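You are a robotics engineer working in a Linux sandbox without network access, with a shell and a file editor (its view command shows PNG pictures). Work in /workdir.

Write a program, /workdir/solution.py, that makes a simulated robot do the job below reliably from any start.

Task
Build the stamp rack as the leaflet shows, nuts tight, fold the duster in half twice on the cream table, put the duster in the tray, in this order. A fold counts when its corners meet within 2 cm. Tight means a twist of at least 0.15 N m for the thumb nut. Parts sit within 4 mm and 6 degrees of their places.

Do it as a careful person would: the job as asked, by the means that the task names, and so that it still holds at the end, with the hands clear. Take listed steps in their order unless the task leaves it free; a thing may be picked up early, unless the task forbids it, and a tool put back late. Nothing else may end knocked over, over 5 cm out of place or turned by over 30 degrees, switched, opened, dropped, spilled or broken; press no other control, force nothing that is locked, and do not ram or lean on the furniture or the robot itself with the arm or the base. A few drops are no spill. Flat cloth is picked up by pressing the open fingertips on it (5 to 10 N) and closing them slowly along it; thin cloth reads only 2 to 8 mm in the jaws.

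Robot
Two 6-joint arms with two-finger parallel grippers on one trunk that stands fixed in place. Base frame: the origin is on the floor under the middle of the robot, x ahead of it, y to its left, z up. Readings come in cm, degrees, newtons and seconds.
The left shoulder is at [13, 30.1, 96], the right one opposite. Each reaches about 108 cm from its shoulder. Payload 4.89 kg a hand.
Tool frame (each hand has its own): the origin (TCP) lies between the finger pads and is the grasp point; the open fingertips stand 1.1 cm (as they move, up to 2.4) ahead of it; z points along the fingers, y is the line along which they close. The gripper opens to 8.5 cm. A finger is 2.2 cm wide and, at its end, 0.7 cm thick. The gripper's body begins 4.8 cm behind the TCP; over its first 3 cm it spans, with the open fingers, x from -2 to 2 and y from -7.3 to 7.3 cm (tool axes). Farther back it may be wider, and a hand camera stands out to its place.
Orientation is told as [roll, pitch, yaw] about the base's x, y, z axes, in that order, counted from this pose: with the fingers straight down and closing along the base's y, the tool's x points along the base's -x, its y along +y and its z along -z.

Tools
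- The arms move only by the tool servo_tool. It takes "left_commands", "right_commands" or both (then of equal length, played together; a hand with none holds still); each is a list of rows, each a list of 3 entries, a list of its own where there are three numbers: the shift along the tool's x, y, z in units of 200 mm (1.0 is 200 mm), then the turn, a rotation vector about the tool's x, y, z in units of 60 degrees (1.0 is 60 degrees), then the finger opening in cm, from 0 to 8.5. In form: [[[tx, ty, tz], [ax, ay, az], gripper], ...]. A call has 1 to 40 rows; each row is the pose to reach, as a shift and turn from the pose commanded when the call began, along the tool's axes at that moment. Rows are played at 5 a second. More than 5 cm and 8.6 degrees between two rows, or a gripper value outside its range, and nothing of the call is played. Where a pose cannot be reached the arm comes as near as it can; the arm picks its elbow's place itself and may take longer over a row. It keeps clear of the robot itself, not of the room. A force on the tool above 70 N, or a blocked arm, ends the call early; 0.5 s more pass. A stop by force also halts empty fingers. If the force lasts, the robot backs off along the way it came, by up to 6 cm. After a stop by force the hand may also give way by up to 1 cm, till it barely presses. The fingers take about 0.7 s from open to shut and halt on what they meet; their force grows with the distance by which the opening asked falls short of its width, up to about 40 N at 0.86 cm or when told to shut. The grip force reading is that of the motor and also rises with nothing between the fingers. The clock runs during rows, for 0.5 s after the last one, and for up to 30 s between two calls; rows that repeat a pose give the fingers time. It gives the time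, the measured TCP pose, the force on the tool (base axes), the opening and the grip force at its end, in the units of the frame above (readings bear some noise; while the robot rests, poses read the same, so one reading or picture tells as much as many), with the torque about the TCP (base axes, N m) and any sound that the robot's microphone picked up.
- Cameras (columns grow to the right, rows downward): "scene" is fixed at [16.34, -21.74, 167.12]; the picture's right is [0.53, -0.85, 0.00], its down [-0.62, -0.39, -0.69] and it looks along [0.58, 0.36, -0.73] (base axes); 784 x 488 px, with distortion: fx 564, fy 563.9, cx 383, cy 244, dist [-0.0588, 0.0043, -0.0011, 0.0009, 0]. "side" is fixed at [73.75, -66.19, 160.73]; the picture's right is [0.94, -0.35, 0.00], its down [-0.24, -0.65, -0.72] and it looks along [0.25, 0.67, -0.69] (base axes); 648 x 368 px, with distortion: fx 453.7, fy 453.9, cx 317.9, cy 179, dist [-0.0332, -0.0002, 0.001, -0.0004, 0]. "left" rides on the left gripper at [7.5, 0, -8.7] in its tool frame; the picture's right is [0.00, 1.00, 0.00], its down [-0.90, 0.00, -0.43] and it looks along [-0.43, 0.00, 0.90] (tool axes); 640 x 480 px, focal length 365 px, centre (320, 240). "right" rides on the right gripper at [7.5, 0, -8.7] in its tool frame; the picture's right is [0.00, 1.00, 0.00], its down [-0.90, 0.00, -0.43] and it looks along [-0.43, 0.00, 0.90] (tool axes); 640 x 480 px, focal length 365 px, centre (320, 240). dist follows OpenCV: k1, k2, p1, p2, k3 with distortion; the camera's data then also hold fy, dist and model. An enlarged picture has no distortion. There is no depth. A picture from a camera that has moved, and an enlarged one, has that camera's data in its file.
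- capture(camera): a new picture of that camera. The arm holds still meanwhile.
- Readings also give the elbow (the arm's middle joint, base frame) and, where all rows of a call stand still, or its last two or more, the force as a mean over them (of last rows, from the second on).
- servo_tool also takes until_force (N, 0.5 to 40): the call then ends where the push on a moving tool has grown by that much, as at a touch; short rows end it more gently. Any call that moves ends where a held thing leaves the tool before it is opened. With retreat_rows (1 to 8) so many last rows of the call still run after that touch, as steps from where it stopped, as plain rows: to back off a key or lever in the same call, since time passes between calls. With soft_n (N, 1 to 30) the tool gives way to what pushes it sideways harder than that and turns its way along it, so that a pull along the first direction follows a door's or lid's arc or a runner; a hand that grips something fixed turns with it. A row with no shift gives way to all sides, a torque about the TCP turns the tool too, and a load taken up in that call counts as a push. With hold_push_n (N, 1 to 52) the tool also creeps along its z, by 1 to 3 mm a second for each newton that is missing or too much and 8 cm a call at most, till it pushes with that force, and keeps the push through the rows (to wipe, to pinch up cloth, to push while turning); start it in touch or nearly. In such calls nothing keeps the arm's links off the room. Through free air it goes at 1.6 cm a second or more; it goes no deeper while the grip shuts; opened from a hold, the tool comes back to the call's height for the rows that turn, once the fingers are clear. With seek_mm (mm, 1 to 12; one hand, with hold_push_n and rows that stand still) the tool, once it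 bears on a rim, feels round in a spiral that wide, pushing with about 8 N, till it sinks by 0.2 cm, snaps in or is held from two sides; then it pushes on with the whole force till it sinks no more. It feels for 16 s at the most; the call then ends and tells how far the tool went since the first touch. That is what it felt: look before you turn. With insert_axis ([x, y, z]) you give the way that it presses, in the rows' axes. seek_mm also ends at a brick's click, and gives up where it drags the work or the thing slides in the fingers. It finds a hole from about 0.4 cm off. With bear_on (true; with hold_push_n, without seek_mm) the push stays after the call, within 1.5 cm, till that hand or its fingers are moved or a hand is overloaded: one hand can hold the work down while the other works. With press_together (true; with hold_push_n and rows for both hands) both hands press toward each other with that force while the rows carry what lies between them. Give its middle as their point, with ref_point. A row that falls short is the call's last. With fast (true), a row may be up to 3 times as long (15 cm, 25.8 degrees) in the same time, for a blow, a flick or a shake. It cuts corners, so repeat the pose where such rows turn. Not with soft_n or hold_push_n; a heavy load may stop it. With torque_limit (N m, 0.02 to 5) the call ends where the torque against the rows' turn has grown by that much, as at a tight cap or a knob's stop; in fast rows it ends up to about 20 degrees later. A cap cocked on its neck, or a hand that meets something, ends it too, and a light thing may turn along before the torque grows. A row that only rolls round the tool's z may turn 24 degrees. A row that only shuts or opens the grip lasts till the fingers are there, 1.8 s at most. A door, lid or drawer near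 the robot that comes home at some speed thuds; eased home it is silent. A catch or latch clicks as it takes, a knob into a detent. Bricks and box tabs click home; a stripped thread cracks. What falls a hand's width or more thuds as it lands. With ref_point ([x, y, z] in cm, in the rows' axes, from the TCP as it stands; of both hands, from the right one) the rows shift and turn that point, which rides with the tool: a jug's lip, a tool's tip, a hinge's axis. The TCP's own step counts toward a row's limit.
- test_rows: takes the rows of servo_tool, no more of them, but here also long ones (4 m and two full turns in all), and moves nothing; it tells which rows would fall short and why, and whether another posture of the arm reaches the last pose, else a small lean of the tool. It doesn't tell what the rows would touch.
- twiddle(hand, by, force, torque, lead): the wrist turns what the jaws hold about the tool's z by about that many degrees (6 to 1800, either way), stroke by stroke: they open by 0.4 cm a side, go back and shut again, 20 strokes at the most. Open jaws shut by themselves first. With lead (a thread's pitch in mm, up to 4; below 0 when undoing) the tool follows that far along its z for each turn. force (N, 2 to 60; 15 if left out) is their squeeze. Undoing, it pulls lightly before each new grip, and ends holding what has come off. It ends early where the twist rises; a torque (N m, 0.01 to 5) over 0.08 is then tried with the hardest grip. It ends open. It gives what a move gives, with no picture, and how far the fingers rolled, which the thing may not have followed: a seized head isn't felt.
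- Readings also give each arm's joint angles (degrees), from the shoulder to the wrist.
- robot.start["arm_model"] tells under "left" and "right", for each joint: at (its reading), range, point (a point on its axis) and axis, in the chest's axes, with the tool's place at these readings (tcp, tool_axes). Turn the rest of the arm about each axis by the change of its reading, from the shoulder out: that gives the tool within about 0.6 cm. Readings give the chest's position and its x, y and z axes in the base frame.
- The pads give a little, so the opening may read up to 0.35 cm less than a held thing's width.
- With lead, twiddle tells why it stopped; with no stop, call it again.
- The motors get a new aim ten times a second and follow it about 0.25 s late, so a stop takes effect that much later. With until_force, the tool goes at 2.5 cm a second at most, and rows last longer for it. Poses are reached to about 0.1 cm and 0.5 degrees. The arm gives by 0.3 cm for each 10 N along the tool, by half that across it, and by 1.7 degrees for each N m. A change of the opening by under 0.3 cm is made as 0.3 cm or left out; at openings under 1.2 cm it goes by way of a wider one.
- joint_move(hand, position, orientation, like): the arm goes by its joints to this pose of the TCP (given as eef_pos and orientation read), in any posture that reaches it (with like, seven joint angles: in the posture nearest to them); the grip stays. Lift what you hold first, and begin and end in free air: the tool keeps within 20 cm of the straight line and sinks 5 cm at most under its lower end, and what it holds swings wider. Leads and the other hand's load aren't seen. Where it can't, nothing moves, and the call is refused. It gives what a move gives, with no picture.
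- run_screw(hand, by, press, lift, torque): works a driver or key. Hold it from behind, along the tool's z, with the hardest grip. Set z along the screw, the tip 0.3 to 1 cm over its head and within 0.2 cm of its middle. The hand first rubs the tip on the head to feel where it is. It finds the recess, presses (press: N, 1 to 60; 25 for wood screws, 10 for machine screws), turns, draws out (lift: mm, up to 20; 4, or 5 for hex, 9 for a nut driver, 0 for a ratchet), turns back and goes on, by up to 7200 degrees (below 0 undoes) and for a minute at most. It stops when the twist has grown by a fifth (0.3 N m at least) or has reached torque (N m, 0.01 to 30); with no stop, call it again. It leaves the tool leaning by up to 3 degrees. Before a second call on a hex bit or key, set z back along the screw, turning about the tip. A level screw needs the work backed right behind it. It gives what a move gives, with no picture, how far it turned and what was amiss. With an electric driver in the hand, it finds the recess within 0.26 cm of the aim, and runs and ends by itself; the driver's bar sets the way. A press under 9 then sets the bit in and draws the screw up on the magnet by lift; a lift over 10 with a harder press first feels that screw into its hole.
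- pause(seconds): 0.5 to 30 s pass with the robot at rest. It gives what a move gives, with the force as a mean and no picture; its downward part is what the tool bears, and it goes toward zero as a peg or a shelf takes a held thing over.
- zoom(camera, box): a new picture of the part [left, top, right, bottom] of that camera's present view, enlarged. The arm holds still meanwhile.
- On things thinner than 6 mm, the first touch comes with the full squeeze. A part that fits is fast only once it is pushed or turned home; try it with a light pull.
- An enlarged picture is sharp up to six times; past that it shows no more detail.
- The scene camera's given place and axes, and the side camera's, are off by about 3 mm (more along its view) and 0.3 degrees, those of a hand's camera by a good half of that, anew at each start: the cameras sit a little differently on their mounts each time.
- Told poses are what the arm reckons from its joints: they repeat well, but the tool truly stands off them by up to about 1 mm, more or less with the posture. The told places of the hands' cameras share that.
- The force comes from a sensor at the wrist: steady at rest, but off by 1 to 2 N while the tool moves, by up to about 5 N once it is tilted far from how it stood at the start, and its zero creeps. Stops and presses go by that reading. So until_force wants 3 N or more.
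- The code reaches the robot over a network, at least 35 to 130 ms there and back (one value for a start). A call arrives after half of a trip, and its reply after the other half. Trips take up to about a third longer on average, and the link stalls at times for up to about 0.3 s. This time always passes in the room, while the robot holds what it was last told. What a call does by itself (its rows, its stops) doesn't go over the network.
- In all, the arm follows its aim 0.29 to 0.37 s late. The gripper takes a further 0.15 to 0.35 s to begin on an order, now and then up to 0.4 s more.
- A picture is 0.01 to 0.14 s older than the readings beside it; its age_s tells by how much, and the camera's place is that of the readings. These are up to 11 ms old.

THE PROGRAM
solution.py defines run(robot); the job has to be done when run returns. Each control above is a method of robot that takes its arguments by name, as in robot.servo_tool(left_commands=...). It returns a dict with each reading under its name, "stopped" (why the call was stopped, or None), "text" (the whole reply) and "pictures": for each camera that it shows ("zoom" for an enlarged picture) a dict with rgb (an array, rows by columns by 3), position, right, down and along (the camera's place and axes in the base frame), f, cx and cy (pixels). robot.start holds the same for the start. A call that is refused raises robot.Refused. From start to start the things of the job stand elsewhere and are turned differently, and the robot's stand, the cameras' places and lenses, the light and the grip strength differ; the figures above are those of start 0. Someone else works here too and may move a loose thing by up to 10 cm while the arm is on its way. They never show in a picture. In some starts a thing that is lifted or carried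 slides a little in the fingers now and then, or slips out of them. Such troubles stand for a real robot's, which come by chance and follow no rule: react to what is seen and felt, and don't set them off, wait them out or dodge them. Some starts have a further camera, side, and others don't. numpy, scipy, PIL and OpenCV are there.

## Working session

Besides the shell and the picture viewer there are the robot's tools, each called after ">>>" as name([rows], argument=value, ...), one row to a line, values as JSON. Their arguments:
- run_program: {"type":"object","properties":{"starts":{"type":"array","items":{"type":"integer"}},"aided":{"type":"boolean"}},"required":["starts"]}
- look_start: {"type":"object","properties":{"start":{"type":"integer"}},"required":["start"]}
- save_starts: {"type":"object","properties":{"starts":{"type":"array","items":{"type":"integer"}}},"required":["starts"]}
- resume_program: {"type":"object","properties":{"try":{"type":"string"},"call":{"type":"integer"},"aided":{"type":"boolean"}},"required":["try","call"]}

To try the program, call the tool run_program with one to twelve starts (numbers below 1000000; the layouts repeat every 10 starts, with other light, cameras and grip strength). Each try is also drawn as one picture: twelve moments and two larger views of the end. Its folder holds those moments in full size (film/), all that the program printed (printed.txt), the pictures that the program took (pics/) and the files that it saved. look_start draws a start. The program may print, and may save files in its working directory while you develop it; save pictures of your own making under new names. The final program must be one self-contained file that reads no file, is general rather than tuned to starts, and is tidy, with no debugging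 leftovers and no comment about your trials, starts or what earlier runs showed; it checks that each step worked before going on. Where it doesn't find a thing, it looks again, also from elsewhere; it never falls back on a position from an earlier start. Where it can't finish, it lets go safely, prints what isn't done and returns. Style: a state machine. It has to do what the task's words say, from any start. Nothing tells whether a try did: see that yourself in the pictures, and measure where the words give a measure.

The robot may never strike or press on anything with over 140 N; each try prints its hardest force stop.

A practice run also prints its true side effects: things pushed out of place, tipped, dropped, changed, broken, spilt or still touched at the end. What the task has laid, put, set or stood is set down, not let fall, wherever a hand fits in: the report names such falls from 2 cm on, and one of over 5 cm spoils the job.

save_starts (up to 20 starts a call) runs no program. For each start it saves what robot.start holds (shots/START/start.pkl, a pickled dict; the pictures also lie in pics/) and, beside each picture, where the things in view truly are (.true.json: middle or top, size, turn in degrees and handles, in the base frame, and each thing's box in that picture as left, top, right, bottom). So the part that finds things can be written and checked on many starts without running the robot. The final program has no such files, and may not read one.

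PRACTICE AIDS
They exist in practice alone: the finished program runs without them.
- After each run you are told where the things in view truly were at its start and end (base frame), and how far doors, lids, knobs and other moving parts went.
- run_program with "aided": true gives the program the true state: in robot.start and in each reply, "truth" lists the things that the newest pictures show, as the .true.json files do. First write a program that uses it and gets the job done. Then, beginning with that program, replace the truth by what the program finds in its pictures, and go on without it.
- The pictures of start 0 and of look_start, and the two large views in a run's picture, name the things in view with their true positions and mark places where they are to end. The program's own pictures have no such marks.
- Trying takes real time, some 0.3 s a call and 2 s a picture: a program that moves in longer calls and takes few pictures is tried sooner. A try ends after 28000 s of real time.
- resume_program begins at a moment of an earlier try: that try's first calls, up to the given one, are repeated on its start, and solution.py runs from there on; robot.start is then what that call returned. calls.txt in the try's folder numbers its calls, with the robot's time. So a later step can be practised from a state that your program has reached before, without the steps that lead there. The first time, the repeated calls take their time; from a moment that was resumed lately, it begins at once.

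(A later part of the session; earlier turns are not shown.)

```bash
cd /workdir && wc -l src/*.py && cat src/85_fold.py
```

```text
    29 src/00_head.py
   109 src/10_geom.py
   196 src/15_shapes.py
   278 src/20_arm.py
   259 src/30_vision.py
   202 src/40_bench.py
   296 src/50_plan.py
   266 src/60_handling.py
   330 src/70_rack.py
   121 src/75_outline.py
   329 src/80_cloth.py
   270 src/85_fold.py
   193 src/90_job.py
  2878 total
# ---------------------------------------------------------------- the duster

# How far the folded duster's corners stick out over the table's edge, at its left and at its right end: enough for a
# finger to get under them, too little for them to droop.
OVERHANG = 1.7, 1.3


def long_edge(outline):
    """The two corners of the near long edge, if that shows clearly."""
    def flaws(pair):
        a, b = pair
        return (outline.bend(a, b)[1] + abs(norm(a.point - b.point) - LONG)
                + sum(abs(tip.angle - 90) + abs(tip.sharpness - 80) for tip in pair) / 30)

    pairs = [(a, b) for a, b in outline.corner_pairs(LONG - 2, LONG + 1.5)
             if outline.bend(a, b)[1] < 4.5 and outline.across(a, b)[0] > 0.6 and outline.area > 0.58 * LONG * SHORT]
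    return min(pairs, key=flaws, default=None)


def flat_depth(outline):
    """How far from its near long edge the duster lies quite flat and in one layer."""
    edge = long_edge(outline)
    if edge is None or outline.area < 0.74 * LONG * SHORT or outline.bend(*edge)[1] > 2.0:
        return 0.0
    for reach in np.arange(0, SHORT, 0.5):
        if max(abs(outline.depth(tip.point + reach * outline.across(*edge))) for tip in edge) > 1.5 + reach / 25:
            return reach
    return SHORT


def crease_ends(outline, front):
    """The middles of the open duster's left and right edge.

    They are measured from both long edges, or from the one that neither is turned over nor hangs off the table.
    """
    a, b = long_edge(outline)
    along, across, length = unit(b.point - a.point), outline.across(a, b), norm(b.point - a.point)
    runs, depths = ((outline.points - a.point) @ np.c_[along, across]).T
    columns, middles = np.arange(4, length - 3.9), []
    for column in columns:
        near, *_, far = sorted(depths[np.abs(runs - column) < 0.15])
        hangs = far - near > SHORT - 2.4 and (a.point + column * along + near * across)[0] < front - 0.5
        share = 0.5 if far - near > SHORT - 0.5 else float(hangs)
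        middles.append(near + SHORT / 2 + share * (far - near - SHORT))
    crease = np.polynomial.Polynomial.fit(columns, middles, 2)
    return [a.point + run * along + crease(np.clip(run, 2, length - 2)) * across for run in (0, length)]


def check_size(outline, length, slacks):
    """It is a setback unless the outline fills the folded duster's rectangle and no layer sticks out of it far."""
    excess = outline.length - length, outline.width - SHORT / 2
    if np.any(np.greater(excess, slacks)) or outline.area < 0.945 * length * SHORT / 2:
        raise Setback(f"the folded duster is out of shape ({outline.length:.1f} by {outline.width:.1f} cm)")


class Folder(ClothHandler):
    """Spreads the duster out, folds it twice and lays it in the tray."""

    def __init__(self, rig, bench):
        super().__init__(rig, bench)
        self.tried = []
        self.doubled = False

    def survey(self, attempt=0):
        """The whole outline of the duster on the table; the hand looks from several places if it has to."""
        lookouts = [(18, 0), (26, 0), (8, 0), (18, -20), (18, 20)]
        for x, y in lookouts[attempt % 2:]:
            with suppress(Setback):
                outline = self.outline(self.look_down(self.left, x, np.mean(self.lane) + y, 46))
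                if outline.free.mean() > 0.98:
                    return outline
        raise Setback("the duster is not in sight")

    def easiest_pinch(self, outline):
        """The pinch at the tip that is most like a corner and handy for the left hand.

        Tips that failed before come last. A duster that is still folded is scooped up by its top layer.
        """
        options = []
        for tip in outline.tips:
            pinch = corner_pinch(tip) if self.doubled else tip_pinch(tip)
            option = self.pinch_pose(self.left, pinch)
            if option:
                cost = 5 * tip.point[0] * self.doubled + 100 * sum(norm(tip.point - point) < 3 for point in self.tried)
                options.append((cost + option[0] / 5 + abs(tip.angle - 100) + abs(tip.sharpness - 73), pinch))
        if not options:
            self.doubled = False
            raise Setback("the hand cannot get at any tip of the duster")
        return min(options, key=lambda option: option[0])[1]

    def pick_up(self, pinch):
        """Lift the duster off the table by a tip, with the left hand."""
        arm = self.left
        self.tried.append(pinch.mark)
        self.pinch(self.hover({arm: pinch}, 4.0))
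        self.tried, self.doubled = [], False
        start = at_height(arm.position, TABLE + 22) - 6 * heading(arm.outward(arm.position))
        self.carry({arm: [self.reaching(arm, start, lean_and_yaw(arm.aim)[1], 5.0)]}, 4.0, 0)

    def aloft(self, height):
        """A point over the lane that both hands can get at from the side."""
        return np.array([max(self.front + 14, 77), self.lane[1] - 30, TABLE + height])

    def dangle(self, arm):
        """Let the duster hang clear of the table from one hand."""
        self.carry({arm: [self.reaching(arm, self.aloft(57), spare=5.0)]}, 4.0)
        self.probe()  #DEV

    def hand_over(self, giver):
        """Bring the lower hand up beside the upper one and let the duster swing over to it."""
        taker, point = self.other(giver), self.aloft(48)
        beside = point + max(self.span, 20) * (0.78 * self.side(giver) * Y + 0.35 * Z)
        raised = taker.drawn_in(shifted(taker.aim, point - taker.tip))
        self.carry({giver: [self.reaching(giver, beside)], taker: [raised]}, 4.0, 0)
        self.let_go(giver)

    def holds_diagonal(self):
        """Draw the duster taut if the hands may be holding opposite corners. Returns whether they are."""
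        return self.span > LONG - 4 and self.stretch(29, 42) > LONG + 4

    def lay_by_diagonal(self):
        """Lay the duster down doubled between two opposite corners, with its other two corners as peaks."""
        self.draw_on(self.span + 0.3, 23)
        self.let_go(self.right)

    def upper_peak(self):
        """The free corner of the doubled duster's upper layer, and whether a long edge joins it to the left hand."""
        view = self.look_down(self.right, 12, np.mean(self.lane) - 14, 46)
        with suppress(Setback):
            self.update_tray(view, self.tray.pose, 0.4)
        outline = self.outline(view)
        pairs = [(a, b) for a, b in outline.corner_pairs(7, 25, 145) if max(a.point[0], b.point[0]) < self.front + 14]
        if not pairs:
            peak = min(outline.tips, key=lambda tip: tip.point[0], default=None)
            if peak is None or not self.front < peak.point[0] < outline.points[:, 0].min() + 1 or peak.angle > 122:
                raise Setback("the doubled duster shows no free corner")
            return peak, abs(norm(peak.point - self.left.tip) - LONG) < 6
        peaks = min(pairs, key=lambda pair: sum(tip.point[0] for tip in pair))
        notch = outline.bend(*peaks)[0]
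        view = self.rig.look_at(self.right, [notch + 3 * X], 8.0)
        left, right = (hem_strength(view, notch, notch - tip.point) for tip in peaks)
        self.note("hems", 1000 * left, 1000 * right); self.draw(view, None)  #DEV
        return peaks[int(right > left)], right > left

    def edge_pinches(self, outline):
        """Pinches at both corners of the near long edge, if that shows."""
        return dict(zip(self.arms, map(corner_pinch, long_edge(outline) or ())))

    def lay_open(self, pinches):
        """Take hold of a long edge by its corners, hang the duster by it and lay it down."""
        self.pinch(self.hover(pinches, 3.0))
        self.draw_on(self.stretch(33, 35), 23, 2.0)
        self.let_go()

    def smooth_corners(self, outline):
        """Wipe the two corners that were pinched from within outward and press them flat, unless they are turned over."""
        a, b = long_edge(outline)
        across, presses = outline.across(a, b), {}
        for arm, tip, other in ((self.left, a, b), (self.right, b, a)):
            corner, inward = tip.point + SHORT * across, unit(unit(other.point - tip.point) - across)
            option = self.pinch_pose(arm, Pinch(corner, 3.7 * inward, inward, ACROSS))
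            if option and outline.depth(corner) > -3:
                presses[arm] = option[1], inward
        if not presses:
            return

        def way(*stages):
            return {arm: [shifted(frame, back * inward + height * Z) for back, height in stages]
                    for arm, (frame, inward) in presses.items()}

        self.travel({arm: frames[0] for arm, frames in way((4, 5)).items()}, GATHER)
        self.carry(way((4, 0.5), (0, 0.35)), 1.0)
        self.rig.play({arm: [(arm.aim, GATHER)] * 12 for arm in presses}, hold_push_n=8)
        self.note("pressed", *[f"{arm.side} {arm.force} {arm.position}" for arm in presses])  #DEV
        self.carry(way((0, 5)))

    def crease_pinches(self, outline):
        """Pinches at the middles of the open duster's short edges."""
        ends, pinches = crease_ends(outline, self.front), {}
        for arm, tip, end, spins in zip(self.arms, long_edge(outline), ends, ((0,), (0, 180))):
            inward = unit(np.mean(ends, 0) - end)
            pinches[arm] = Pinch(tip.point, end - tip.point + (1.8 - outline.depth(end)) * inward, inward, spins)
        return pinches

    def fold_lengthwise(self, outline):
        """Lift the open duster by the middles of its short edges, so that it hangs doubled, and lay it down so.

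        The left hand keeps hold of its end of the crease.
        """
        pinches = self.crease_pinches(outline)
        self.hover(pinches, 2.5)
        self.pinch(pinches)
        self.doubled = True
        self.draw_on(self.stretch(19, 34), SHORT / 2 - 1.85 - OVERHANG[0])
        self.carry({self.right: [shifted(self.right.aim, (OVERHANG[0] - OVERHANG[1] + 0.4) * X)]})
        self.let_go(self.right)

    def ends(self, outline):
        """The near right and the near left corner of the folded duster."""
        near = outline.points[outline.points[:, 0] < outline.points[:, 0].min() + 3.5]
        ends = [near[np.abs(near[:, 1] - y) < 3] for y in (near[:, 1].min(), near[:, 1].max())]
        return ends[0].min(0), np.where(Y, ends[1].max(0), ends[1].min(0))

    def look_at_strip(self):
        outline = self.outline(self.look_down(self.right, 6, self.left.tip[1] - 27, 32))
        self.report("strip", outline)  #DEV
        self.note("ends", np.array(self.ends(outline))[:, 0] - self.front, np.diff(np.array(self.ends(outline))[:, 1]))  #DEV
        check_size(outline, LONG, (1.5, 0.9))
        return self.ends(outline)

    def fold_across(self, right_end, left_end):
        """Turn the strip's left end over onto its right end, by the crease and by the two corners."""
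        left, right = self.arms
        toward = self.clamp(right, left_end[1] - 1.6, 90)
        starts = {arm: at_height(arm.tip, TABLE + 1.5) for arm in self.arms}
        shifts = {arm: right_end - left_end + (0.15 if arm is right else -0.35, 2 * (left_end[1] - arm.tip[1]) + 0.4, 0.3)
                  for arm in self.arms}
        yaw, stages = lean_and_yaw(left.aim)[1], []
        for share, height, lean, angle in ((0.03, 3, 0, 15), (0.15, 6, 10, 55), (0.37, 8, 20, 110),
                                           (0.6, 7, 20, 150), (0.85, 3, 20, 175), (1, 0, 20, 180)):
            points = {arm: starts[arm] + share * shifts[arm] + height * Z for arm in self.arms}
            ahead = toward * (1 - angle / 90)
            stages.append({left: tips_at(points[left], yaw + angle, -lean),
                           right: tips_at(points[right], ahead + 90 - angle, 55, ahead)})
        self.carry_both(stages[:-1], 1.5, 1)
        self.check_layers(right, 2)
        self.carry_both(stages[-1:], 1.5, 2)
        self.draw(self.rig.look(left), None)  #DEV
        self.slip_off(right, 1.7, (-4, 0, 0), (-8, 0, 4))
        self.slip_off(left, 2.0, (3, 0, 0.3), (4, 0, 6))

    def look_at_packet(self):
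        outline = self.outline(self.look_down(self.left, 8, self.left.tip[1] + 7, 18), TABLE + 0.5)
        self.report("packet", outline)  #DEV
        check_size(outline, LONG / 2, (0.8, 1.25))
        return self.ends(outline)

    def over_tray(self, back, height, lean):
        """The right hand's pose on the line along which it lays the folded duster in the tray."""
        toward = wrap(self.tray.yaw - 15, 90) + 15
        point = apply(level(self.tray.pose[:3, 3], toward), (-0.9, -6.4, height) + back * heading(55))
        return self.right.drawn_in(tips_at(point, toward - 90, lean, toward))

    def put_in_tray(self, right_end):
        """Take the folded duster by its four corners, so that they stay together, and lay it in the tray."""
        arm = self.right
        self.find_tray()
        self.clamp(arm, right_end[1] + 1.8, -90)
        self.carry({arm: [tips_at(arm.tip + (4, 5, 10), -90, 40), tips_at(arm.tip + (8, 5, 24), -90, 25)]}, 2.0, 0)
        for _ in range(4):
            self.carry({arm: [self.over_tray(19, 25, 25)]}, 2.5, 2)
            if self.update_tray(self.rig.look(arm), self.tray.pose, 0.02) < 2.5:
                break
        self.check_layers(arm, 4)
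        self.carry({arm: [self.over_tray(*stage) for stage in ((19, 20, 25), (13.5, 14, 30), (6, 8, 38), (0, 2.5, 42))]},
                   1.5)
        self.draw(self.rig.look(arm), None)  #DEV
        self.slip_off(arm, 3.0, -8 * arm.aim[:3, 2])

    def look_in_tray(self):
        x, y = self.tray.middle[:2]
        view = self.look_down(self.right, x - self.front, y, 32)
        self.update_tray(view, self.tray.pose, 0.1)
        outline = self.outline(view, TABLE + 0.9)
        self.report("tray", outline)  #DEV
        if np.abs(apply(inverse(self.tray.pose), outline.points)[:, :2]).max() > TRAY_SIDE / 2 + 1.5:
            raise Setback("the duster hangs over the tray's rim")
        check_size(outline, LONG / 2, (0.7, 1.45))

    def report(self, *a): pass  #DEV
```

```bash
cd /workdir && cat src/80_cloth.py
```

```text
# ---------------------------------------------------------------- handling cloth

LONG, SHORT = 35.4, 24.3
# The opening with which the fingers begin a pinch, and the most that they read when shut on nothing.
GATHER, EMPTY = 5.0, 0.06


class Pinch(namedtuple("Pinch", "mark offset inward spins")):
    """Where and how to pinch up cloth.

    mark: a tip of the outline; offset: from there to the middle between the open fingertips; inward: the direction
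    toward the rest of the cloth; spins: the yaws that the hand may take, counted from that direction.
    """

    @property
    def point(self):
        return self.mark + self.offset

    @property
    def scoops(self):
        """Whether the outer finger pushes the cloth's edge up against the inner one, which stays where it is."""
        return self.spins == ACROSS

    def drift(self, closing):
        """How the hand moves while the fingers close by so much."""
        return self.inward * closing / 2 * self.scoops


def thickness(layers):
    """The least that the jaws read on so many layers of the duster."""
    return 0.085 + 0.065 * layers


def tip_pinch(tip):
    return Pinch(tip.point, 3.2 * tip.inward, tip.inward, (0, 180))


def corner_pinch(tip):
    return Pinch(tip.point, 0.5 * tip.inward, tip.inward, ACROSS)


def tips_at(point, yaw=0.0, lean=0.0, toward=0.0):
    """Like hand_pose, with the shut fingertips at the point."""
    return hand_pose(point, yaw, lean, toward) @ pose(-Z * fingertip(0))


class ClothHandler:
    """Finds, grips, shakes and lays down the duster with both hands."""

    def __init__(self, rig, bench):
        self.rig, self.bench = rig, bench
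        self.left, self.right = self.arms = rig.left, rig.right
        self.tray = Part("tray", "blue")
        self.front = None
        # For each hand that holds the duster, its yaw while the duster hangs between the two.
        self.holding = {}

    @property
    def lane(self):
        """The right and left end of the free stretch of table between the tray and the board."""
        left = self.bench.board.cloud[:, 1].min()
        return max(left - 46, -999 if self.tray.pose is None else self.tray.cloud[:, 1].max()), left

    @property
    def span(self):
        """The distance between the fingertips of the two hands."""
        return norm(self.left.tip - self.right.tip)

    def side(self, arm):
        return 1 if arm is self.left else -1

    def other(self, arm):
        return self.right if arm is self.left else self.left

    def travel(self, goals, opening):
        """Take empty hands to their poses, over the rack's height; an idle hand gets out of the way."""
        ways = {}
        for arm in filter(lambda arm: arm not in self.holding, self.arms):
            y = self.lane[1] + 8 if arm is self.left else self.lane[0] - 20
            goal = goals.get(arm, hand_pose((self.front - 1, y, TABLE + 24)))
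            height = max(min(arm.aim[2, 3], goal[2, 3]), TABLE + 18)
            ends = [shifted(end, Z * max(height - end[2, 3], 0)) for end in (arm.aim, goal)]
            far = norm((goal[:3, 3] - arm.aim[:3, 3])[:2]) > 6
            ways[arm] = [arm.drawn_in(frame) for frame in (ends if far else [arm.aim, goal]) + [goal]]
        self.rig.follow(self.rig.together(ways, 4.5, opening, rest=1))

    def carry(self, ways, step=3.0, rest=1):
        """Take the hands through their poses and check that they still hold the duster."""
        try:
            self.rig.follow(self.rig.together(ways, step, rest=rest))
        finally:
            self.note("carry", *[f"{arm.side} {arm.opening} {arm.force}" for arm in self.holding], "")  #DEV
            self.check_hold()

    def check_hold(self):
        held = {arm: yaw for arm, yaw in self.holding.items() if arm.opening > EMPTY}
        if len(held) < len(self.holding):
            self.holding = held
            raise Slipped("the duster is not in the fingers")

    def check_layers(self, arm, count):
        if arm.opening < thickness(count):
            raise Setback("not all of the duster's corners are in the fingers")

    def outline(self, view, z=TABLE + 0.2):
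        rack = [part for part in self.bench.known() if part.colour in ("walnut", "red")]
        try:  #DEV
            outline = None; outline = Outline(view, "red", z, rack)  #DEV
        finally:  #DEV
            self.draw(view, outline)  #DEV
        return Outline(view, "red", z, rack)

    def look_down(self, arm, x, y, height):
        """A picture from above a place, which is so far beyond the table's front edge."""
        self.travel({arm: hand_pose((self.front + x, y, TABLE + height))}, WIDE)
        return self.rig.look(arm)

    def find_front(self):
        """Measure where the table's front edge is."""
        self.front, y = self.bench.limits[0][0], np.mean(self.lane)
        self.front = table_edge(self.look_down(self.left, 6, y, 30), (self.front, y))
        self.note("front", self.front)  #DEV

    def find_tray(self):
        """Look for the tray to the right of the lane, from several places if need be."""
        for y in self.bench.board.middle[1] - np.array([70, 84, 56]):
            with suppress(Setback):
                return self.update_tray(self.look_down(self.right, 16, y, 44), level((self.front + 20, y, TABLE)), 0.4)
        raise Setback("the tray is nowhere to be found")

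    def update_tray(self, view, guess, share):
        """Find the tray in a view that shows at least some share of it. Returns how far it is from the guess."""
        frame, shown = find_square(view, "blue", TRAY_SIDE, shifted(guess, TRAY_RIM * Z), 20)
        self.note("tray", frame[:3, 3], bearing(frame[:3, 0]), shown); self.draw(view, None)  #DEV
        if shown < share:
            raise Setback("the tray is not in sight")
        self.tray.pose = shifted(frame, -TRAY_RIM * Z)
        self.bench.fixtures = [self.tray]
        return norm(apply(self.tray.pose, self.tray.shape.hull) - apply(guess, self.tray.shape.hull)).max()

    def pinch_pose(self, arm, pinch):
        """The cost and the pose of the hand that makes a pinch most easily, or None."""
        pressing = [pinch.inward] if pinch.scoops else [cross(Z, pinch.inward), cross(pinch.inward, Z)]
        if min(pinch.point[0] + GATHER / 2 * finger[0] for finger in pressing) < self.front + 0.5:
            return None
        planner, space, options, inward = Planner(self.bench, arm), Space(self.bench), [], bearing(pinch.inward)
        for spin, slant in itertools.product(pinch.spins, (0, 12, -12, 24, -24, 36, -36)):
            frame = hand_pose(pinch.point, inward + spin, 1.3 * pinch.scoops, inward) @ pose(0, turn(Y * slant))
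            frame = frame @ pose((0.75 * np.sign(slant), 0, -fingertip(GATHER)))
            way = [shifted(frame, by) for by in (0.6 * Z, 0.6 * Z + pinch.drift(GATHER), 7 * Z)]
            strains = [planner.strain(at) for at in way]
            if None not in strains and all(space.admits_hand(arm, at, GATHER, 0.5) for at in way):
                options.append((max(strains) + abs(slant) / 2, frame))
        return min(options, key=lambda option: option[0], default=None)

    def can_make(self, pinches):
        return bool(pinches) and all(self.pinch_pose(arm, pinch) for arm, pinch in pinches.items())

    def pinch_poses(self, pinches):
        if not self.can_make(pinches):
            raise Setback("the hand cannot get at the duster there")
        return {arm: self.pinch_pose(arm, pinch)[1] for arm, pinch in pinches.items()}

    def pinch(self, pinches):
        """Press the open fingertips on the cloth and close them slowly along it."""
        frames = self.pinch_poses(pinches)
        self.carry({arm: [shifted(frame, 1.5 * Z)] for arm, frame in frames.items()}, 2.5, 0)
        self.rig.play(self.rig.together({arm: [shifted(frame, -0.2 * Z)] for arm, frame in frames.items()}, 0.45),
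                      until_force=6)
        self.note("touch", *[f"{arm.side} {arm.force} {arm.torque} {arm.position - frames[arm][:3, 3]} {lean_and_yaw(arm.pose)[0]}" for arm in pinches])  #DEV
        for _ in range(4):
            tracks = {}
            for arm, pinch in pinches.items():
                first = min(arm.opening, GATHER)
                gaps = [first] * 5 + list(np.linspace(first, 1.3 * (first > 1.3), 10)) + [0.0] * 6
                tracks[arm] = [(shifted(arm.aim, pinch.drift(first - gap))
                                @ pose(Z * (fingertip(first) - fingertip(gap))), order)
                               for gap, order in zip(gaps, gaps[1:] + [0.0])]
            if not self.rig.play(tracks, hold_push_n=8):
                break
        self.note("pinched", *[f"{arm.side} {arm.opening} {arm.force} {arm.position} {norm(lean_and_yaw(arm.aim)[0]):.0f}" for arm in pinches])  #DEV
        for arm, pinch in pinches.items():
            spin = wrap(lean_and_yaw(arm.aim)[1] - bearing(pinch.inward))
            self.holding[arm] = spin if pinch.scoops else spin - 90 * self.side(arm)
        self.carry({arm: [shifted(arm.aim, 2.0 * Z + 0.6 * pinch.inward)] for arm, pinch in pinches.items()}, 1.0)

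    def hover(self, pinches, within):
        """Go over the pinches. Returns them as set right by a look from close by."""
        height = max(7.0, *(norm(pinch.offset) - 3 for pinch in pinches.values()))
        self.travel({arm: shifted(frame, height * Z) for arm, frame in self.pinch_poses(pinches).items()}, GATHER)
        return {arm: pinch._replace(mark=self.outline(self.rig.look(arm)).tip_near(pinch.mark, within).point)
                for arm, pinch in pinches.items()}

    def clamp(self, arm, y, yaw):
        """Grip the layers that stick out over the table's front edge, with one finger under them.

        The hand points as nearly straight ahead as the arm's length allows. Returns that bearing.
        """
        for toward in range(0, 40, 5):
            shut = tips_at((self.front - 0.2 - toward / 55, y, TABLE + 0.1), yaw + toward, 55, toward)
            if arm.reaches(shut, 1.5):
                break
        ahead, gaps = heading(toward), (7, 6, 5, 4, 3, 2, 1.2, 0, 0, 0)
        frames = [shifted(shut @ pose(Z * (fingertip(0) - fingertip(gap))), gap * (0.25 * ahead + 0.12 * Z))
                  for gap in gaps]
        self.rig.move(arm, [shifted(shut, (-10, -14, 8))], 4.5, gaps[0])
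        self.carry({arm: [shifted(frames[0], -7 * ahead - 0.5 * Z), frames[0]]})
        self.draw(self.rig.look(arm), None)  #DEV
        self.rig.play({arm: zip(frames, gaps[1:] + (0,))})
        self.rig.set_grip(arm, 0.0)
        self.note("clamped", toward, arm.opening, arm.force); self.draw(self.rig.look(arm), None)  #DEV
        self.holding[arm] = yaw
        return toward

    def catch(self, arm, bite):
        """Grip the duster so far above its lowest tip while it hangs from the other hand. Returns whether that worked."""
        top = self.other(arm).tip
        tip, views = at_height(top, TABLE + 37), []
        toward = arm.outward(tip) + 8 * self.side(arm)
        for yaw in (toward, toward - 15, toward + 15):
            eye = at_height(tip - 24 * heading(yaw), max(tip[2] - 2, TABLE + 14))
            self.travel({arm: hand_pose(eye, yaw, 65, yaw) @ pose(-CAMERA)}, WIDE)
            self.check_hold()
            views.append(self.rig.look(arm))
            self.draw(views[-1], None)  #DEV
            tip = lowest_point(views[1:] or views, "red", tip)
        way = [hand_pose(tip + bite * Z - back * heading(toward), toward, 80, toward) for back in (9.0, 1.1 - bite / 3)]
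        free = all(arm.reaches(frame) and Space(self.bench).admits_hand(arm, frame, WIDE, 0.5) for frame in way)
        if not free or norm((tip - top)[:2]) > 12.5:
            return False
        self.carry({arm: way}, 2.5, 2)
        self.rig.set_grip(arm, 0.0)
        self.note("caught", arm.opening, self.span)  #DEV
        if arm.opening <= EMPTY:
            self.rig.move(arm, way[:1], grip=WIDE)
            return False
        self.holding[arm] = -90 * self.side(arm)
        return True

    def let_go(self, *arms):
        """Open these hands, or all that hold the duster, and draw them back."""
        arms = arms or list(self.holding)
        self.holding = {arm: yaw for arm, yaw in self.holding.items() if arm not in arms}
        self.watch(arms)  #DEV
        self.rig.play({arm: [(arm.aim, gap) for gap in (1.3, 1.5, 2.9, 4.4, 5.8, 5.8)] for arm in arms})
        self.watch(arms)  #DEV
        self.carry({arm: [arm.drawn_in(arm.aim @ pose(-6 * Z))] for arm in arms}, 2.0, 0)

    def slip_off(self, arm, opening, *shifts):
        """Open a hand a little and draw it off the cloth's edge."""
        del self.holding[arm]
        self.rig.set_grip(arm, opening)
        self.carry({arm: [arm.drawn_in(shifted(arm.aim, shift)) for shift in shifts]}, 1.5, 0)

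    def reaching(self, arm, point, yaw=None, spare=1.0, least=0):
        """The pose with the shut fingertips at a point, leant outward by the least angle that the arm's length allows."""
        yaw = self.holding[arm] if yaw is None else yaw
        for lean, twist in itertools.product(range(least, 80, 5), (0, 15, -15)):
            frame = tips_at(point, yaw + twist, lean, arm.outward(point))
            if arm.reaches(frame, spare):
                break
        return frame

    def shake(self, arm):
        """Swing a hand to and fro, so that folds fall out of what hangs from it."""
        shifts = (7, 7, -7, -7) * 3 + (0,) * 4
        self.rig.play({arm: [(shifted(arm.aim, shift * Y), 0.0) for shift in shifts]}, fast=True)

    def abreast(self, x, height, span, skew=0.0, lean=0):
        """The poses of both hands side by side over the lane, so far beyond the table's front edge.

        The right hand is ahead by the skew; the lean keeps the left gripper's body back from the rack.
        """
        middle = np.array([self.front + x, min(np.mean(self.lane), self.lane[1] - span / 2 - 3), TABLE + height])
        return {self.left: self.reaching(self.left, middle + span / 2 * Y, least=lean),
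                self.right: self.reaching(self.right, middle - span / 2 * Y + skew * X)}

    def carry_both(self, stages, step=3.0, rest=1):
        self.carry({arm: [stage[arm] for stage in stages] for arm in self.arms}, step, rest)

    def stretch(self, height, widest):
        """Lift the duster between both hands and draw it just taut. Returns the hands' distance."""
        raised = {arm: arm.drawn_in(shifted(arm.aim, Z * max(TABLE + 10 - arm.tip[2], 0))) for arm in self.arms}
        self.carry_both([raised, self.abreast(15, height, max(self.span - 2.5, 21))], 4.0)
        apart = {arm: [frame] for arm, frame in self.abreast(15, height, widest).items()}
        self.rig.play(self.rig.together(apart, 0.25), until_force=4)
        self.check_hold()
        pull = max(self.right.force[1] - self.left.force[1], 0) / 2
        span = self.span - min(pull / 6, 1.5)
        self.note("taut", self.span, pull, span)  #DEV
        self.carry_both([self.abreast(15, height, span - 0.6)], rest=0)
        return span

    def draw_on(self, span, farthest, skew=0.0):
        """Draw what hangs between the hands over the table's front edge, which wipes it smooth, and lay it down.

        The hands go so many cm beyond the edge, or as far as the rack and the tray leave room for them.
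        """
        space, ends = Space(self.bench), [farthest, *np.arange(farthest - 0.5, 15, -0.5)]
        for last, low, lean in itertools.product(ends, (1.2, 2.8), (0, 10, 20)):
            if all(space.admits_hand(arm, shifted(frame, up * Z), GATHER + 0.8, 0.7) for up in (0, 3, 6)
                   for arm, frame in self.abreast(last, low, span, skew, lean).items()):
                break
        else:
            raise Setback("there is no room to lay the duster down")
        self.note("last", last, low, lean)  #DEV
        way = (-11, self.left.tip[2] - TABLE - 1), (-11, 13), (-5.5, 7)
        self.carry_both([self.abreast(x, height, span) for x, height in way], 3.5, 0)
        self.carry_both([self.abreast(x, height, span, skew, lean) for x, height in ((last - 5, 4), (last, low))], 2.0)

    def set_down(self):
        """Lift whatever the hands hold, lay it on the lane well clear of the table's edge, and let go."""
        if len(self.holding) > 1:
            self.let_go(self.right)
        for arm in self.arms:
            if arm not in self.holding and self.span < 30:
                back = arm.aim @ pose(-6 * Z)
                self.rig.glide(arm, [back, arm.drawn_in(shifted(back, 14 * self.side(arm) * Y + 14 * Z))])
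        self.travel({}, WIDE)
        for arm in list(self.holding):
            way = [(self.front + x, np.mean(self.lane), TABLE + z) for x, z in ((14, 44), (16, 20), (24, 3))]
            raised = at_height(arm.tip, max(arm.tip[2], TABLE + 12))
            self.carry({arm: [self.reaching(arm, point) for point in [raised, *way]]})
            self.let_go()

    def note(self, *a): pass  #DEV
    def draw(self, *a): pass  #DEV
    def probe(self, *a): pass  #DEV
    def watch(self, *a): pass  #DEV
```

```bash
cd /workdir && cat src/90_job.py; cat src/20_arm.py
```

```text
# ---------------------------------------------------------------- the job

class Job:
    """The state machine. Each state is a method that returns the next state, or None at the end.

    A state that raises a Setback leads to the fallback state, until the setbacks outnumber the patience.
    """

    def __init__(self, robot):
        self.rig = Rig(robot)
        self.builder = Builder(self.rig, self.rig.left)
        self.folder = Folder(self.rig, self.builder.bench)
        self.undone = ["build the stamp rack", "fold the duster twice", "put the duster in the tray"]
        self.fallback, self.patience, self.setbacks = self.prepare, 8, 0
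        self.outline = self.pinches = self.ends = None
        self.catches = self.spreads = self.inspections = 0
        self.handed_over = False

    def run(self, state):
        while state:
            self.trace(state.__name__)  #DEV
            try:
                state = state()
            except Setback as setback:
                print(f"{state.__name__}: {setback}")
                self.setbacks += 1
                if self.setbacks <= self.patience:
                    state = self.fallback
                else:
                    state = self.give_up if self.setbacks <= self.patience + 3 else None
        print(f"Not done: {', '.join(self.undone)}." if self.undone else "The job is done.")

    def prepare(self):
        rig = self.rig
        rig.calibrate(rig.right)
        rig.move(rig.right, [hand_pose((52, -25, TABLE + 28))])
        rig.calibrate(rig.left)
        self.fallback = self.regroup
        return self.survey

    # The rack

    def regroup(self):
        self.builder.rise(4.0)
        self.builder.check_hold()
        if self.builder.load:
            self.builder.put_aside()
        return self.survey

    def survey(self):
        self.builder.survey(max(self.setbacks - 1, 0))
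        return self.check_rack if self.builder.filled or self.setbacks else self.place_base

    def place_base(self):
        self.builder.prepare_site()
        return self.assemble

    def assemble(self):
        index = self.builder.open_places[0]
        self.builder.fit(index)
        self.setbacks = 0
        return self.check_rack if PLACES[index].kind == "nut" or not self.builder.open_places else self.assemble

    def check_rack(self):
        self.builder.review(max(self.setbacks - 1, 0))
        if not self.builder.open_places:
            return self.leave_rack
        return self.assemble if self.builder.filled or self.builder.unfinished else self.place_base

    def leave_rack(self):
        del self.undone[0]
        self.builder.bench.heaps = np.zeros((0, 3))
        self.fallback, self.patience, self.setbacks = self.measure_table, 30, 0
        return self.measure_table

    # Spreading the duster: hung by any point, its lowest tip is a corner; hung by a corner, it is the opposite one.

    def measure_table(self):
        self.folder.find_front()
        self.fallback = self.set_duster_down
        return self.find_tray

    def set_duster_down(self):
        self.folder.set_down()
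        return self.find_tray

    def find_tray(self):
        self.folder.find_tray()
        return self.inspect_duster

    def ready_to_fold(self):
        """The far edge may be turned over, as that falls out when the duster hangs; the more so after several lays."""
        return (flat_depth(self.outline) > max(23 - 2 * self.spreads, 17)
                and self.folder.can_make(self.folder.crease_pinches(self.outline)))

    def inspect_duster(self):
        """Choose by how the duster lies; what has failed twice on it as it lies gives way to the next best."""
        folder = self.folder
        self.outline = folder.survey(self.setbacks)
        folder.report(f"view {flat_depth(self.outline):.0f}", self.outline)  #DEV
        self.inspections += 1
        if self.inspections <= 2 and self.ready_to_fold():
            return self.smooth if self.outline.area > 0.92 * LONG * SHORT else self.fold_once
        self.pinches = folder.edge_pinches(self.outline)
        if self.inspections <= 3 and self.spreads < 5 and folder.can_make(self.pinches):
            return self.spread
        self.pinches = {folder.left: folder.easiest_pinch(self.outline)}
        return self.lift_duster

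    def lift_duster(self):
        self.folder.pick_up(self.pinches[self.folder.left])
        self.catches = self.spreads = self.inspections = 0
        self.handed_over = False
        return self.catch_corner

    def catch_corner(self):
        folder = self.folder
        upper, = folder.holding
        self.catches += 1
        if self.catches > 5:
            raise Setback("the duster does not hang by a corner")
        folder.dangle(upper)
        again = self.catches > 1 + self.handed_over
        if again and self.handed_over:
            folder.shake(upper)
        if not folder.catch(folder.other(upper), 1.2 if again else 0.3 if self.handed_over else 0.7):
            return self.catch_corner
        if self.handed_over and folder.holds_diagonal():
            return self.find_long_edge
        folder.hand_over(upper)
        self.handed_over = True
        return self.catch_corner

    def find_long_edge(self):
        folder = self.folder
        folder.doubled = max(arm.opening for arm in folder.arms) > thickness(3)
        folder.lay_by_diagonal()
        peak, joined = folder.upper_peak()
        if joined:
            self.pinches = {folder.right: corner_pinch(peak)}
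            return self.spread
        folder.let_go()
        self.setbacks += 1
        self.pinches = {folder.left: tip_pinch(peak)}
        return self.lift_duster if self.setbacks <= self.patience else self.give_up

    def spread(self):
        self.spreads += 1
        self.folder.lay_open(self.pinches)
        self.inspections = 0
        return self.inspect_duster

    def smooth(self):
        self.folder.smooth_corners(self.outline)
        self.outline = self.folder.survey()
        self.folder.report(f"smoothed {flat_depth(self.outline):.0f}", self.outline)  #DEV
        return self.fold_once if self.ready_to_fold() else self.inspect_duster

    # Folding the duster and putting it away

    def fold_once(self):
        self.folder.fold_lengthwise(self.outline)
        self.ends = self.folder.look_at_strip()
        return self.fold_twice

    def fold_twice(self):
        self.folder.fold_across(*self.ends)
        self.ends = self.folder.look_at_packet()
        return self.stow

    def stow(self):
        self.folder.put_in_tray(self.ends[0])
        self.folder.look_in_tray()
        self.undone = []
        self.fallback = self.stand_clear
        return self.stand_clear

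    def stand_clear(self):
        self.folder.travel({}, WIDE)

    def give_up(self):
        """Set down whatever is in the hands."""
        if self.folder.front is None:
            self.regroup()
        else:
            self.folder.set_down()

    def trace(self, *a): pass  #DEV


def run(robot):
    job = Job(robot)
    job.run(job.prepare)
# ---------------------------------------------------------------- the arms

CAMERA = np.array([7.5, 0.0, -8.7])
GIVE = 0.03
LANDMARKS = np.array([(0, 0, 0), (0, 0, -20), CAMERA])
Posture = namedtuple("Posture", "pan roll spare joints")


def fingertip(opening):
    """How far the fingertips stand ahead of the TCP."""
    return math.sqrt(5.715 ** 2 - (opening / 2 - 0.6) ** 2) - 3.285


@lru_cache(maxsize=256)
def hand_boxes(opening):
    """The hand as boxes (low and high corner, tool frame); the first four are the fingers."""
    tip, gap, outer = fingertip(opening), opening / 2, 6.3 + 0.12 * opening
    paired = [(1.1, gap, gap + 0.7, tip - 3.8, tip),
              (0.8, gap + 0.7, gap + 1.35, tip - 3.8, tip - 0.65),
              (1.9, max(gap - 0.3, 0), gap + 3.0, tip - 5.4, tip - 3.8),
              (2.0, min(gap, 2.5), (gap + 3.6 + outer) / 2, tip - 6.9, tip - 5.4),
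              (2.0, min(gap, 2.5), outer, -9.6, tip - 6.9)]
    boxes = []
    for half, near, far, back, front in paired:
        boxes += [((-half, near, back), (half, far, front)), ((-half, -far, back), (half, -near, front))]
    boxes += [((-1.6, -4.3, -9.6), (1.6, 4.3, -4.8)), ((-3.6, -3.8, -20), (3.6, 3.8, -9.6)),
              ((-5.4, -1.6, -12.5), (-3, 1.6, -8)), ((3, -1.5, -13), (10, 1.5, -7.9))]
    return np.array(boxes)


class Arm:
    """One arm: its readings, the pose it was last told to take, and what it can reach."""

    def __init__(self, side, start):
        self.side = side
        model = start["arm_model"][side]
        point, axis = np.array(model["point"]), np.array(model["axis"])
        across = axis[1]
        self.shoulder = point[0] + start["chest position"]
        self.upper = norm(cross(point[3] - point[1], across))
        self.fore = norm(cross(point[4] - point[3], across))
        self.offset = (point[5] - point[0]) @ across
        self.knuckle = abs((point[6] - point[5]) @ axis[5])
        self.length = abs((np.array(model["tcp"]) - point[5]) @ axis[6])
        self.camera_shift = np.zeros(3)
        self.white = None
        self.read(start)
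        self.aim = self.pose
        self.grip = min(self.opening, WIDE)

    def read(self, reply):
        rotation = Rotation.from_euler("xyz", reply[f"{self.side}_orientation"], degrees=True)
        self.pose = pose(reply[f"{self.side}_eef_pos"], rotation.as_matrix() @ DOWN)
        self.force = np.array(reply[f"{self.side}_wrist_force"], float)
        self.torque = np.array(reply[f"{self.side}_torque"], float)
        self.opening = float(reply[f"{self.side}_opening"])

    @property
    def position(self):
        return self.pose[:3, 3]

    @property
    def tip(self):
        """Where the shut fingertips are."""
        return apply(self.pose, Z * fingertip(0))

    @property
    def unloaded(self):
        """Where the tool would be if the arm did not give way to a clear push."""
        return shifted(self.pose, -GIVE * self.force * (norm(self.force) > 7))

    def posture(self, frame):
        """The arm's posture for a tool pose; spare is below zero if a limit is passed."""
        along = frame[:3, 2]
        wrist = frame[:3, 3] - self.length * along - self.shoulder
        radius = max(math.hypot(wrist[0], wrist[1]), abs(self.offset) + 1)
        pan = bearing(wrist) - math.degrees(math.asin(self.offset / radius))
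        out, across = heading(pan), heading(pan + 90)
        link = cross(along, across)
        squareness = math.sqrt(link @ link)
        link /= max(squareness, 1e-6)
        knuckle = wrist - self.knuckle * link
        end = knuckle - self.offset * across
        span = math.sqrt(end @ end)
        roll = math.degrees(math.atan2(cross(link, frame[:3, 0]) @ along, -link @ frame[:3, 0]))
        spare = min(self.upper + self.fore - 0.5 - span, span - 24,
                    (171 - abs(roll)) / 3, (squareness - 0.5) * 30)
        raised = math.acos(min(1.0, (self.upper ** 2 + span ** 2 - self.fore ** 2) / (2 * self.upper * span)))
        rise = math.atan2(end[2], end @ out) + raised
        elbow = self.upper * (math.cos(rise) * out + math.sin(rise) * Z)
        joints = np.array([wrist + 8 * along, wrist - 2 * along, wrist, knuckle - 2 * link, knuckle, end, elbow])
        return Posture(pan, roll, spare, joints + self.shoulder)

    def reaches(self, frame, spare=0.0):
        return self.posture(frame).spare >= spare

    def outward(self, point):
        return bearing(np.asarray(point)[:2] - self.shoulder[:2])

    def drawn_in(self, frame):
        """The pose, moved toward the shoulder as far as the arm's length demands."""
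        inward = -heading(self.outward(frame[:3, 3]))
        for distance in np.arange(0, 25, 0.25):
            if self.reaches(shifted(frame, inward * distance)):
                return shifted(frame, inward * distance)
        return frame

    def between(self, start, goal):
        """The way between two poses as a function of its share, and the angle turned on it.

        The hand turns the way round that keeps the last joint inside its range.
        """
        (lean0, yaw0), (lean1, yaw1) = lean_and_yaw(start), lean_and_yaw(goal)
        first, last = self.posture(start), self.posture(goal)
        expected = last.roll + last.pan - first.roll - first.pan
        spin = expected + wrap(yaw1 - yaw0 - expected)

        def way(share):
            rotation = turn(lean0 + share * (lean1 - lean0)) @ turn(Z * (yaw0 + share * spin)) @ DOWN
            return pose(start[:3, 3] + share * (goal[:3, 3] - start[:3, 3]), rotation)

        probes = [way(share)[:3, :3] for share in np.linspace(0, 1, 5)]
        return way, 4 * max(norm(turn_vector(a.T @ b)) for a, b in zip(probes, probes[1:]))

    def line(self, goals, step=4.0, start=None):
        """Poses through the goals, near enough to each other to be rows."""
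        poses, start = [], self.aim if start is None else start
        for goal in goals:
            way, angle = self.between(start, goal)
            count = max(1, math.ceil(norm(goal[:3, 3] - start[:3, 3]) / step), math.ceil(angle / 7.8))
            poses += [way((k + 1) / count) for k in range(count)]
            start = goal
        return poses

    def row(self, frame, grip):
        change = inverse(self.aim) @ frame
        return [(change[:3, 3] / 20).tolist(), (turn_vector(change[:3, :3]) / 60).tolist(), float(grip)]


class Rig:
    """The robot's controls, in terms of poses in the base frame."""

    def __init__(self, robot):
        self.robot = robot
        self.left, self.right = Arm("left", robot.start), Arm("right", robot.start)
        self.reply = robot.start
        self.heard = ""

    def servo(self, commands, **options):
        rows = {f"{arm.side}_commands": rows for arm, rows in commands.items()}
        try:
            self.reply = self.robot.servo_tool(**rows, **options)
        except self.robot.Refused as refusal:
            raise Setback(f"a move was refused: {refusal}") from refusal
        self.left.read(self.reply)
        self.right.read(self.reply)
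        self.heard += "".join(line for line in self.reply["text"].splitlines() if "heard" in line)
        return self.reply["stopped"]

    def play(self, tracks, **options):
        """Play equally long lists of (pose, opening). Returns why the call stopped early, or None."""
        tracks = {arm: list(track) for arm, track in tracks.items()}
        while any(tracks.values()):
            count = 40
            for arm, track in tracks.items():
                turned = [np.trace(arm.aim[:3, :3].T @ frame[:3, :3]) < -0.9 for frame, _ in track[:count]]
                count = max(1, turned.index(True)) if any(turned) else len(turned)
            commands = {arm: [arm.row(*entry) for entry in track[:count]] for arm, track in tracks.items()}
            stopped = self.servo(commands, **options)
            if not stopped and "hand out of" in self.reply["text"]:
                stopped = "out of reach"
            for arm, track in tracks.items():
                arm.aim, arm.grip = track[count - 1]
                del track[:count]
                astray = norm(arm.position - arm.aim[:3, 3]) > 0.8 + 0.07 * norm(arm.force)
                if astray and not stopped and "hold_push_n" not in options:
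                    stopped = "fell short"
            for arm in tracks:
                if stopped or "hold_push_n" in options:
                    arm.aim = arm.unloaded
                elif norm(arm.force) < 5:
                    arm.aim = arm.between(arm.aim, arm.pose)[0](0.35)
            if stopped:
                return stopped
        return None

    def follow(self, tracks):
        """Play tracks through free air. If anything stops them, go back a little; that is a setback."""
        ways = {arm: [arm.aim] + [frame for frame, _ in track] for arm, track in tracks.items()}
        stopped = self.play(tracks)
        if stopped:
            for arm, way in ways.items():
                reached = np.argmin([norm(apply(frame, LANDMARKS) - apply(arm.pose, LANDMARKS)).sum() for frame in way])
                self.glide(arm, way[max(reached - 2, 0):reached + 1][::-1])
            raise Setback(f"the hand stopped on its way ({stopped})")

    def glide(self, arm, goals, step=4.0, grip=None, rest=0, **options):
        """Move one hand through the goals. Returns why it stopped early, or None."""
        poses = arm.line(goals, step)
        grip = arm.grip if grip is None else grip
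        return self.play({arm: [(frame, grip) for frame in poses + poses[-1:] * rest]}, **options)

    def move(self, arm, goals, step=4.0, grip=None, rest=0):
        """Move one hand through free air; anything that stops it is a setback."""
        stopped = self.glide(arm, goals, step, grip, rest)
        if stopped == "fell short":
            stopped = self.glide(arm, goals[-1:], step, grip, rest)
        if stopped:
            raise Setback(f"the {arm.side} hand stopped on its way ({stopped})")

    def together(self, goals, step=3.0, grip=None, rest=0):
        """Tracks that take the hands through equally many goals, arriving at each at the same time."""
        tracks = {arm: [] for arm in goals}
        for stage in zip(*goals.values()):
            starts = [track[-1][0] if track else arm.aim for arm, track in tracks.items()]
            count = max(len(arm.line([goal], step, start)) for arm, start, goal in zip(goals, starts, stage))
            for arm, start, goal in zip(goals, starts, stage):
                way = arm.between(start, goal)[0]
                tracks[arm] += [(way((k + 1) / count), arm.grip if grip is None else grip) for k in range(count)]
        return {arm: track + track[-1:] * rest for arm, track in tracks.items()}

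    def set_grip(self, arm, opening):
        self.play({arm: [(arm.aim, opening)]})

    def settle(self, arm, goal, point=(0.0, 0.0, 0.0), tolerance=0.04, tries=5):
        """Nudge the hand until a point that rides with it is over its place in the goal pose."""
        for _ in range(tries):
            error = apply(goal, point) - apply(arm.pose, point)
            if norm(error[:2]) <= tolerance and abs(error[2]) <= 0.15:
                return
            self.move(arm, [shifted(arm.aim, 0.8 * error)])

    def roll(self, arm, angle, grip, sink=0.0, step=23.0, lead_in=0, end_grip=None, **options):
        """Turn the hand about its own axis, sinking as it goes."""
        count = max(1, math.ceil(abs(angle) / step))
        shares = [0.0] * lead_in + [(k + 1) / count for k in range(count)]
        rows = [[[0.0, 0.0, share * sink / 20], [0.0, 0.0, share * angle / 60], grip] for share in shares]
        if end_grip is not None:
            rows.append(rows[-1][:2] + [end_grip])
        stopped = self.servo({arm: rows}, **options)
        arm.grip = rows[-1][2]
        arm.aim = arm.unloaded if stopped or "hold_push_n" in options else arm.aim @ level(Z * sink, angle)
        return stopped

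    def calibrate(self, arm):
        """Learn the table's white and, from the open fingers before a plain background, where the camera really sits."""
        found = []
        for y in (14, 28, 0, 21):
            self.move(arm, [hand_pose((66, arm.shoulder[1] + y, TABLE + 26))], grip=WIDE, rest=2)
            arm.white = self.look(arm).white
            found.append(camera_offset([self.look(arm, (left, 270, left + 160, 390)) for left in (80, 400)]))
            if found[-1][0] > 0.87:
                break
        arm.camera_shift = max(found, key=lambda entry: entry[0])[1] - CAMERA

    def look(self, arm, box=None):
        """A picture from the hand's camera, enlarged if a box is given."""
        try:
            if box is None:
                picture = self.robot.capture(camera=arm.side)["pictures"][arm.side]
            else:
                picture = self.robot.zoom(camera=arm.side, box=[int(v) for v in box])["pictures"]["zoom"]
        except self.robot.Refused as refusal:
            raise Setback(f"a picture was refused: {refusal}") from refusal
        return View(picture, arm.pose, arm.opening, arm.camera_shift, arm.white)

    def look_at(self, arm, points, margin=1.0):
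        """An enlarged picture that just holds the points."""
        local = apply(inverse(arm.pose), points) - CAMERA - arm.camera_shift
        depth = np.maximum(local @ (-0.43, 0.0, 0.903), 1.0)
        pixels = np.c_[local[:, 1], local @ (-0.903, 0.0, -0.43)] * 365 / depth[:, None] + (320, 240)
        border = margin * 365 / depth.min()
        low, high = np.maximum(pixels.min(0) - border, 0), np.minimum(pixels.max(0) + border, (640, 480))
        size = np.array([4, 3]) * math.ceil(np.clip(max((high - low) / (4, 3)), 32, 160))
        if size[0] > 560:
            return self.look(arm)
        corner = np.clip(np.round((low + high - size) / 2), 0, (640, 480) - size)
        return self.look(arm, [*corner, *(corner + size)])
```

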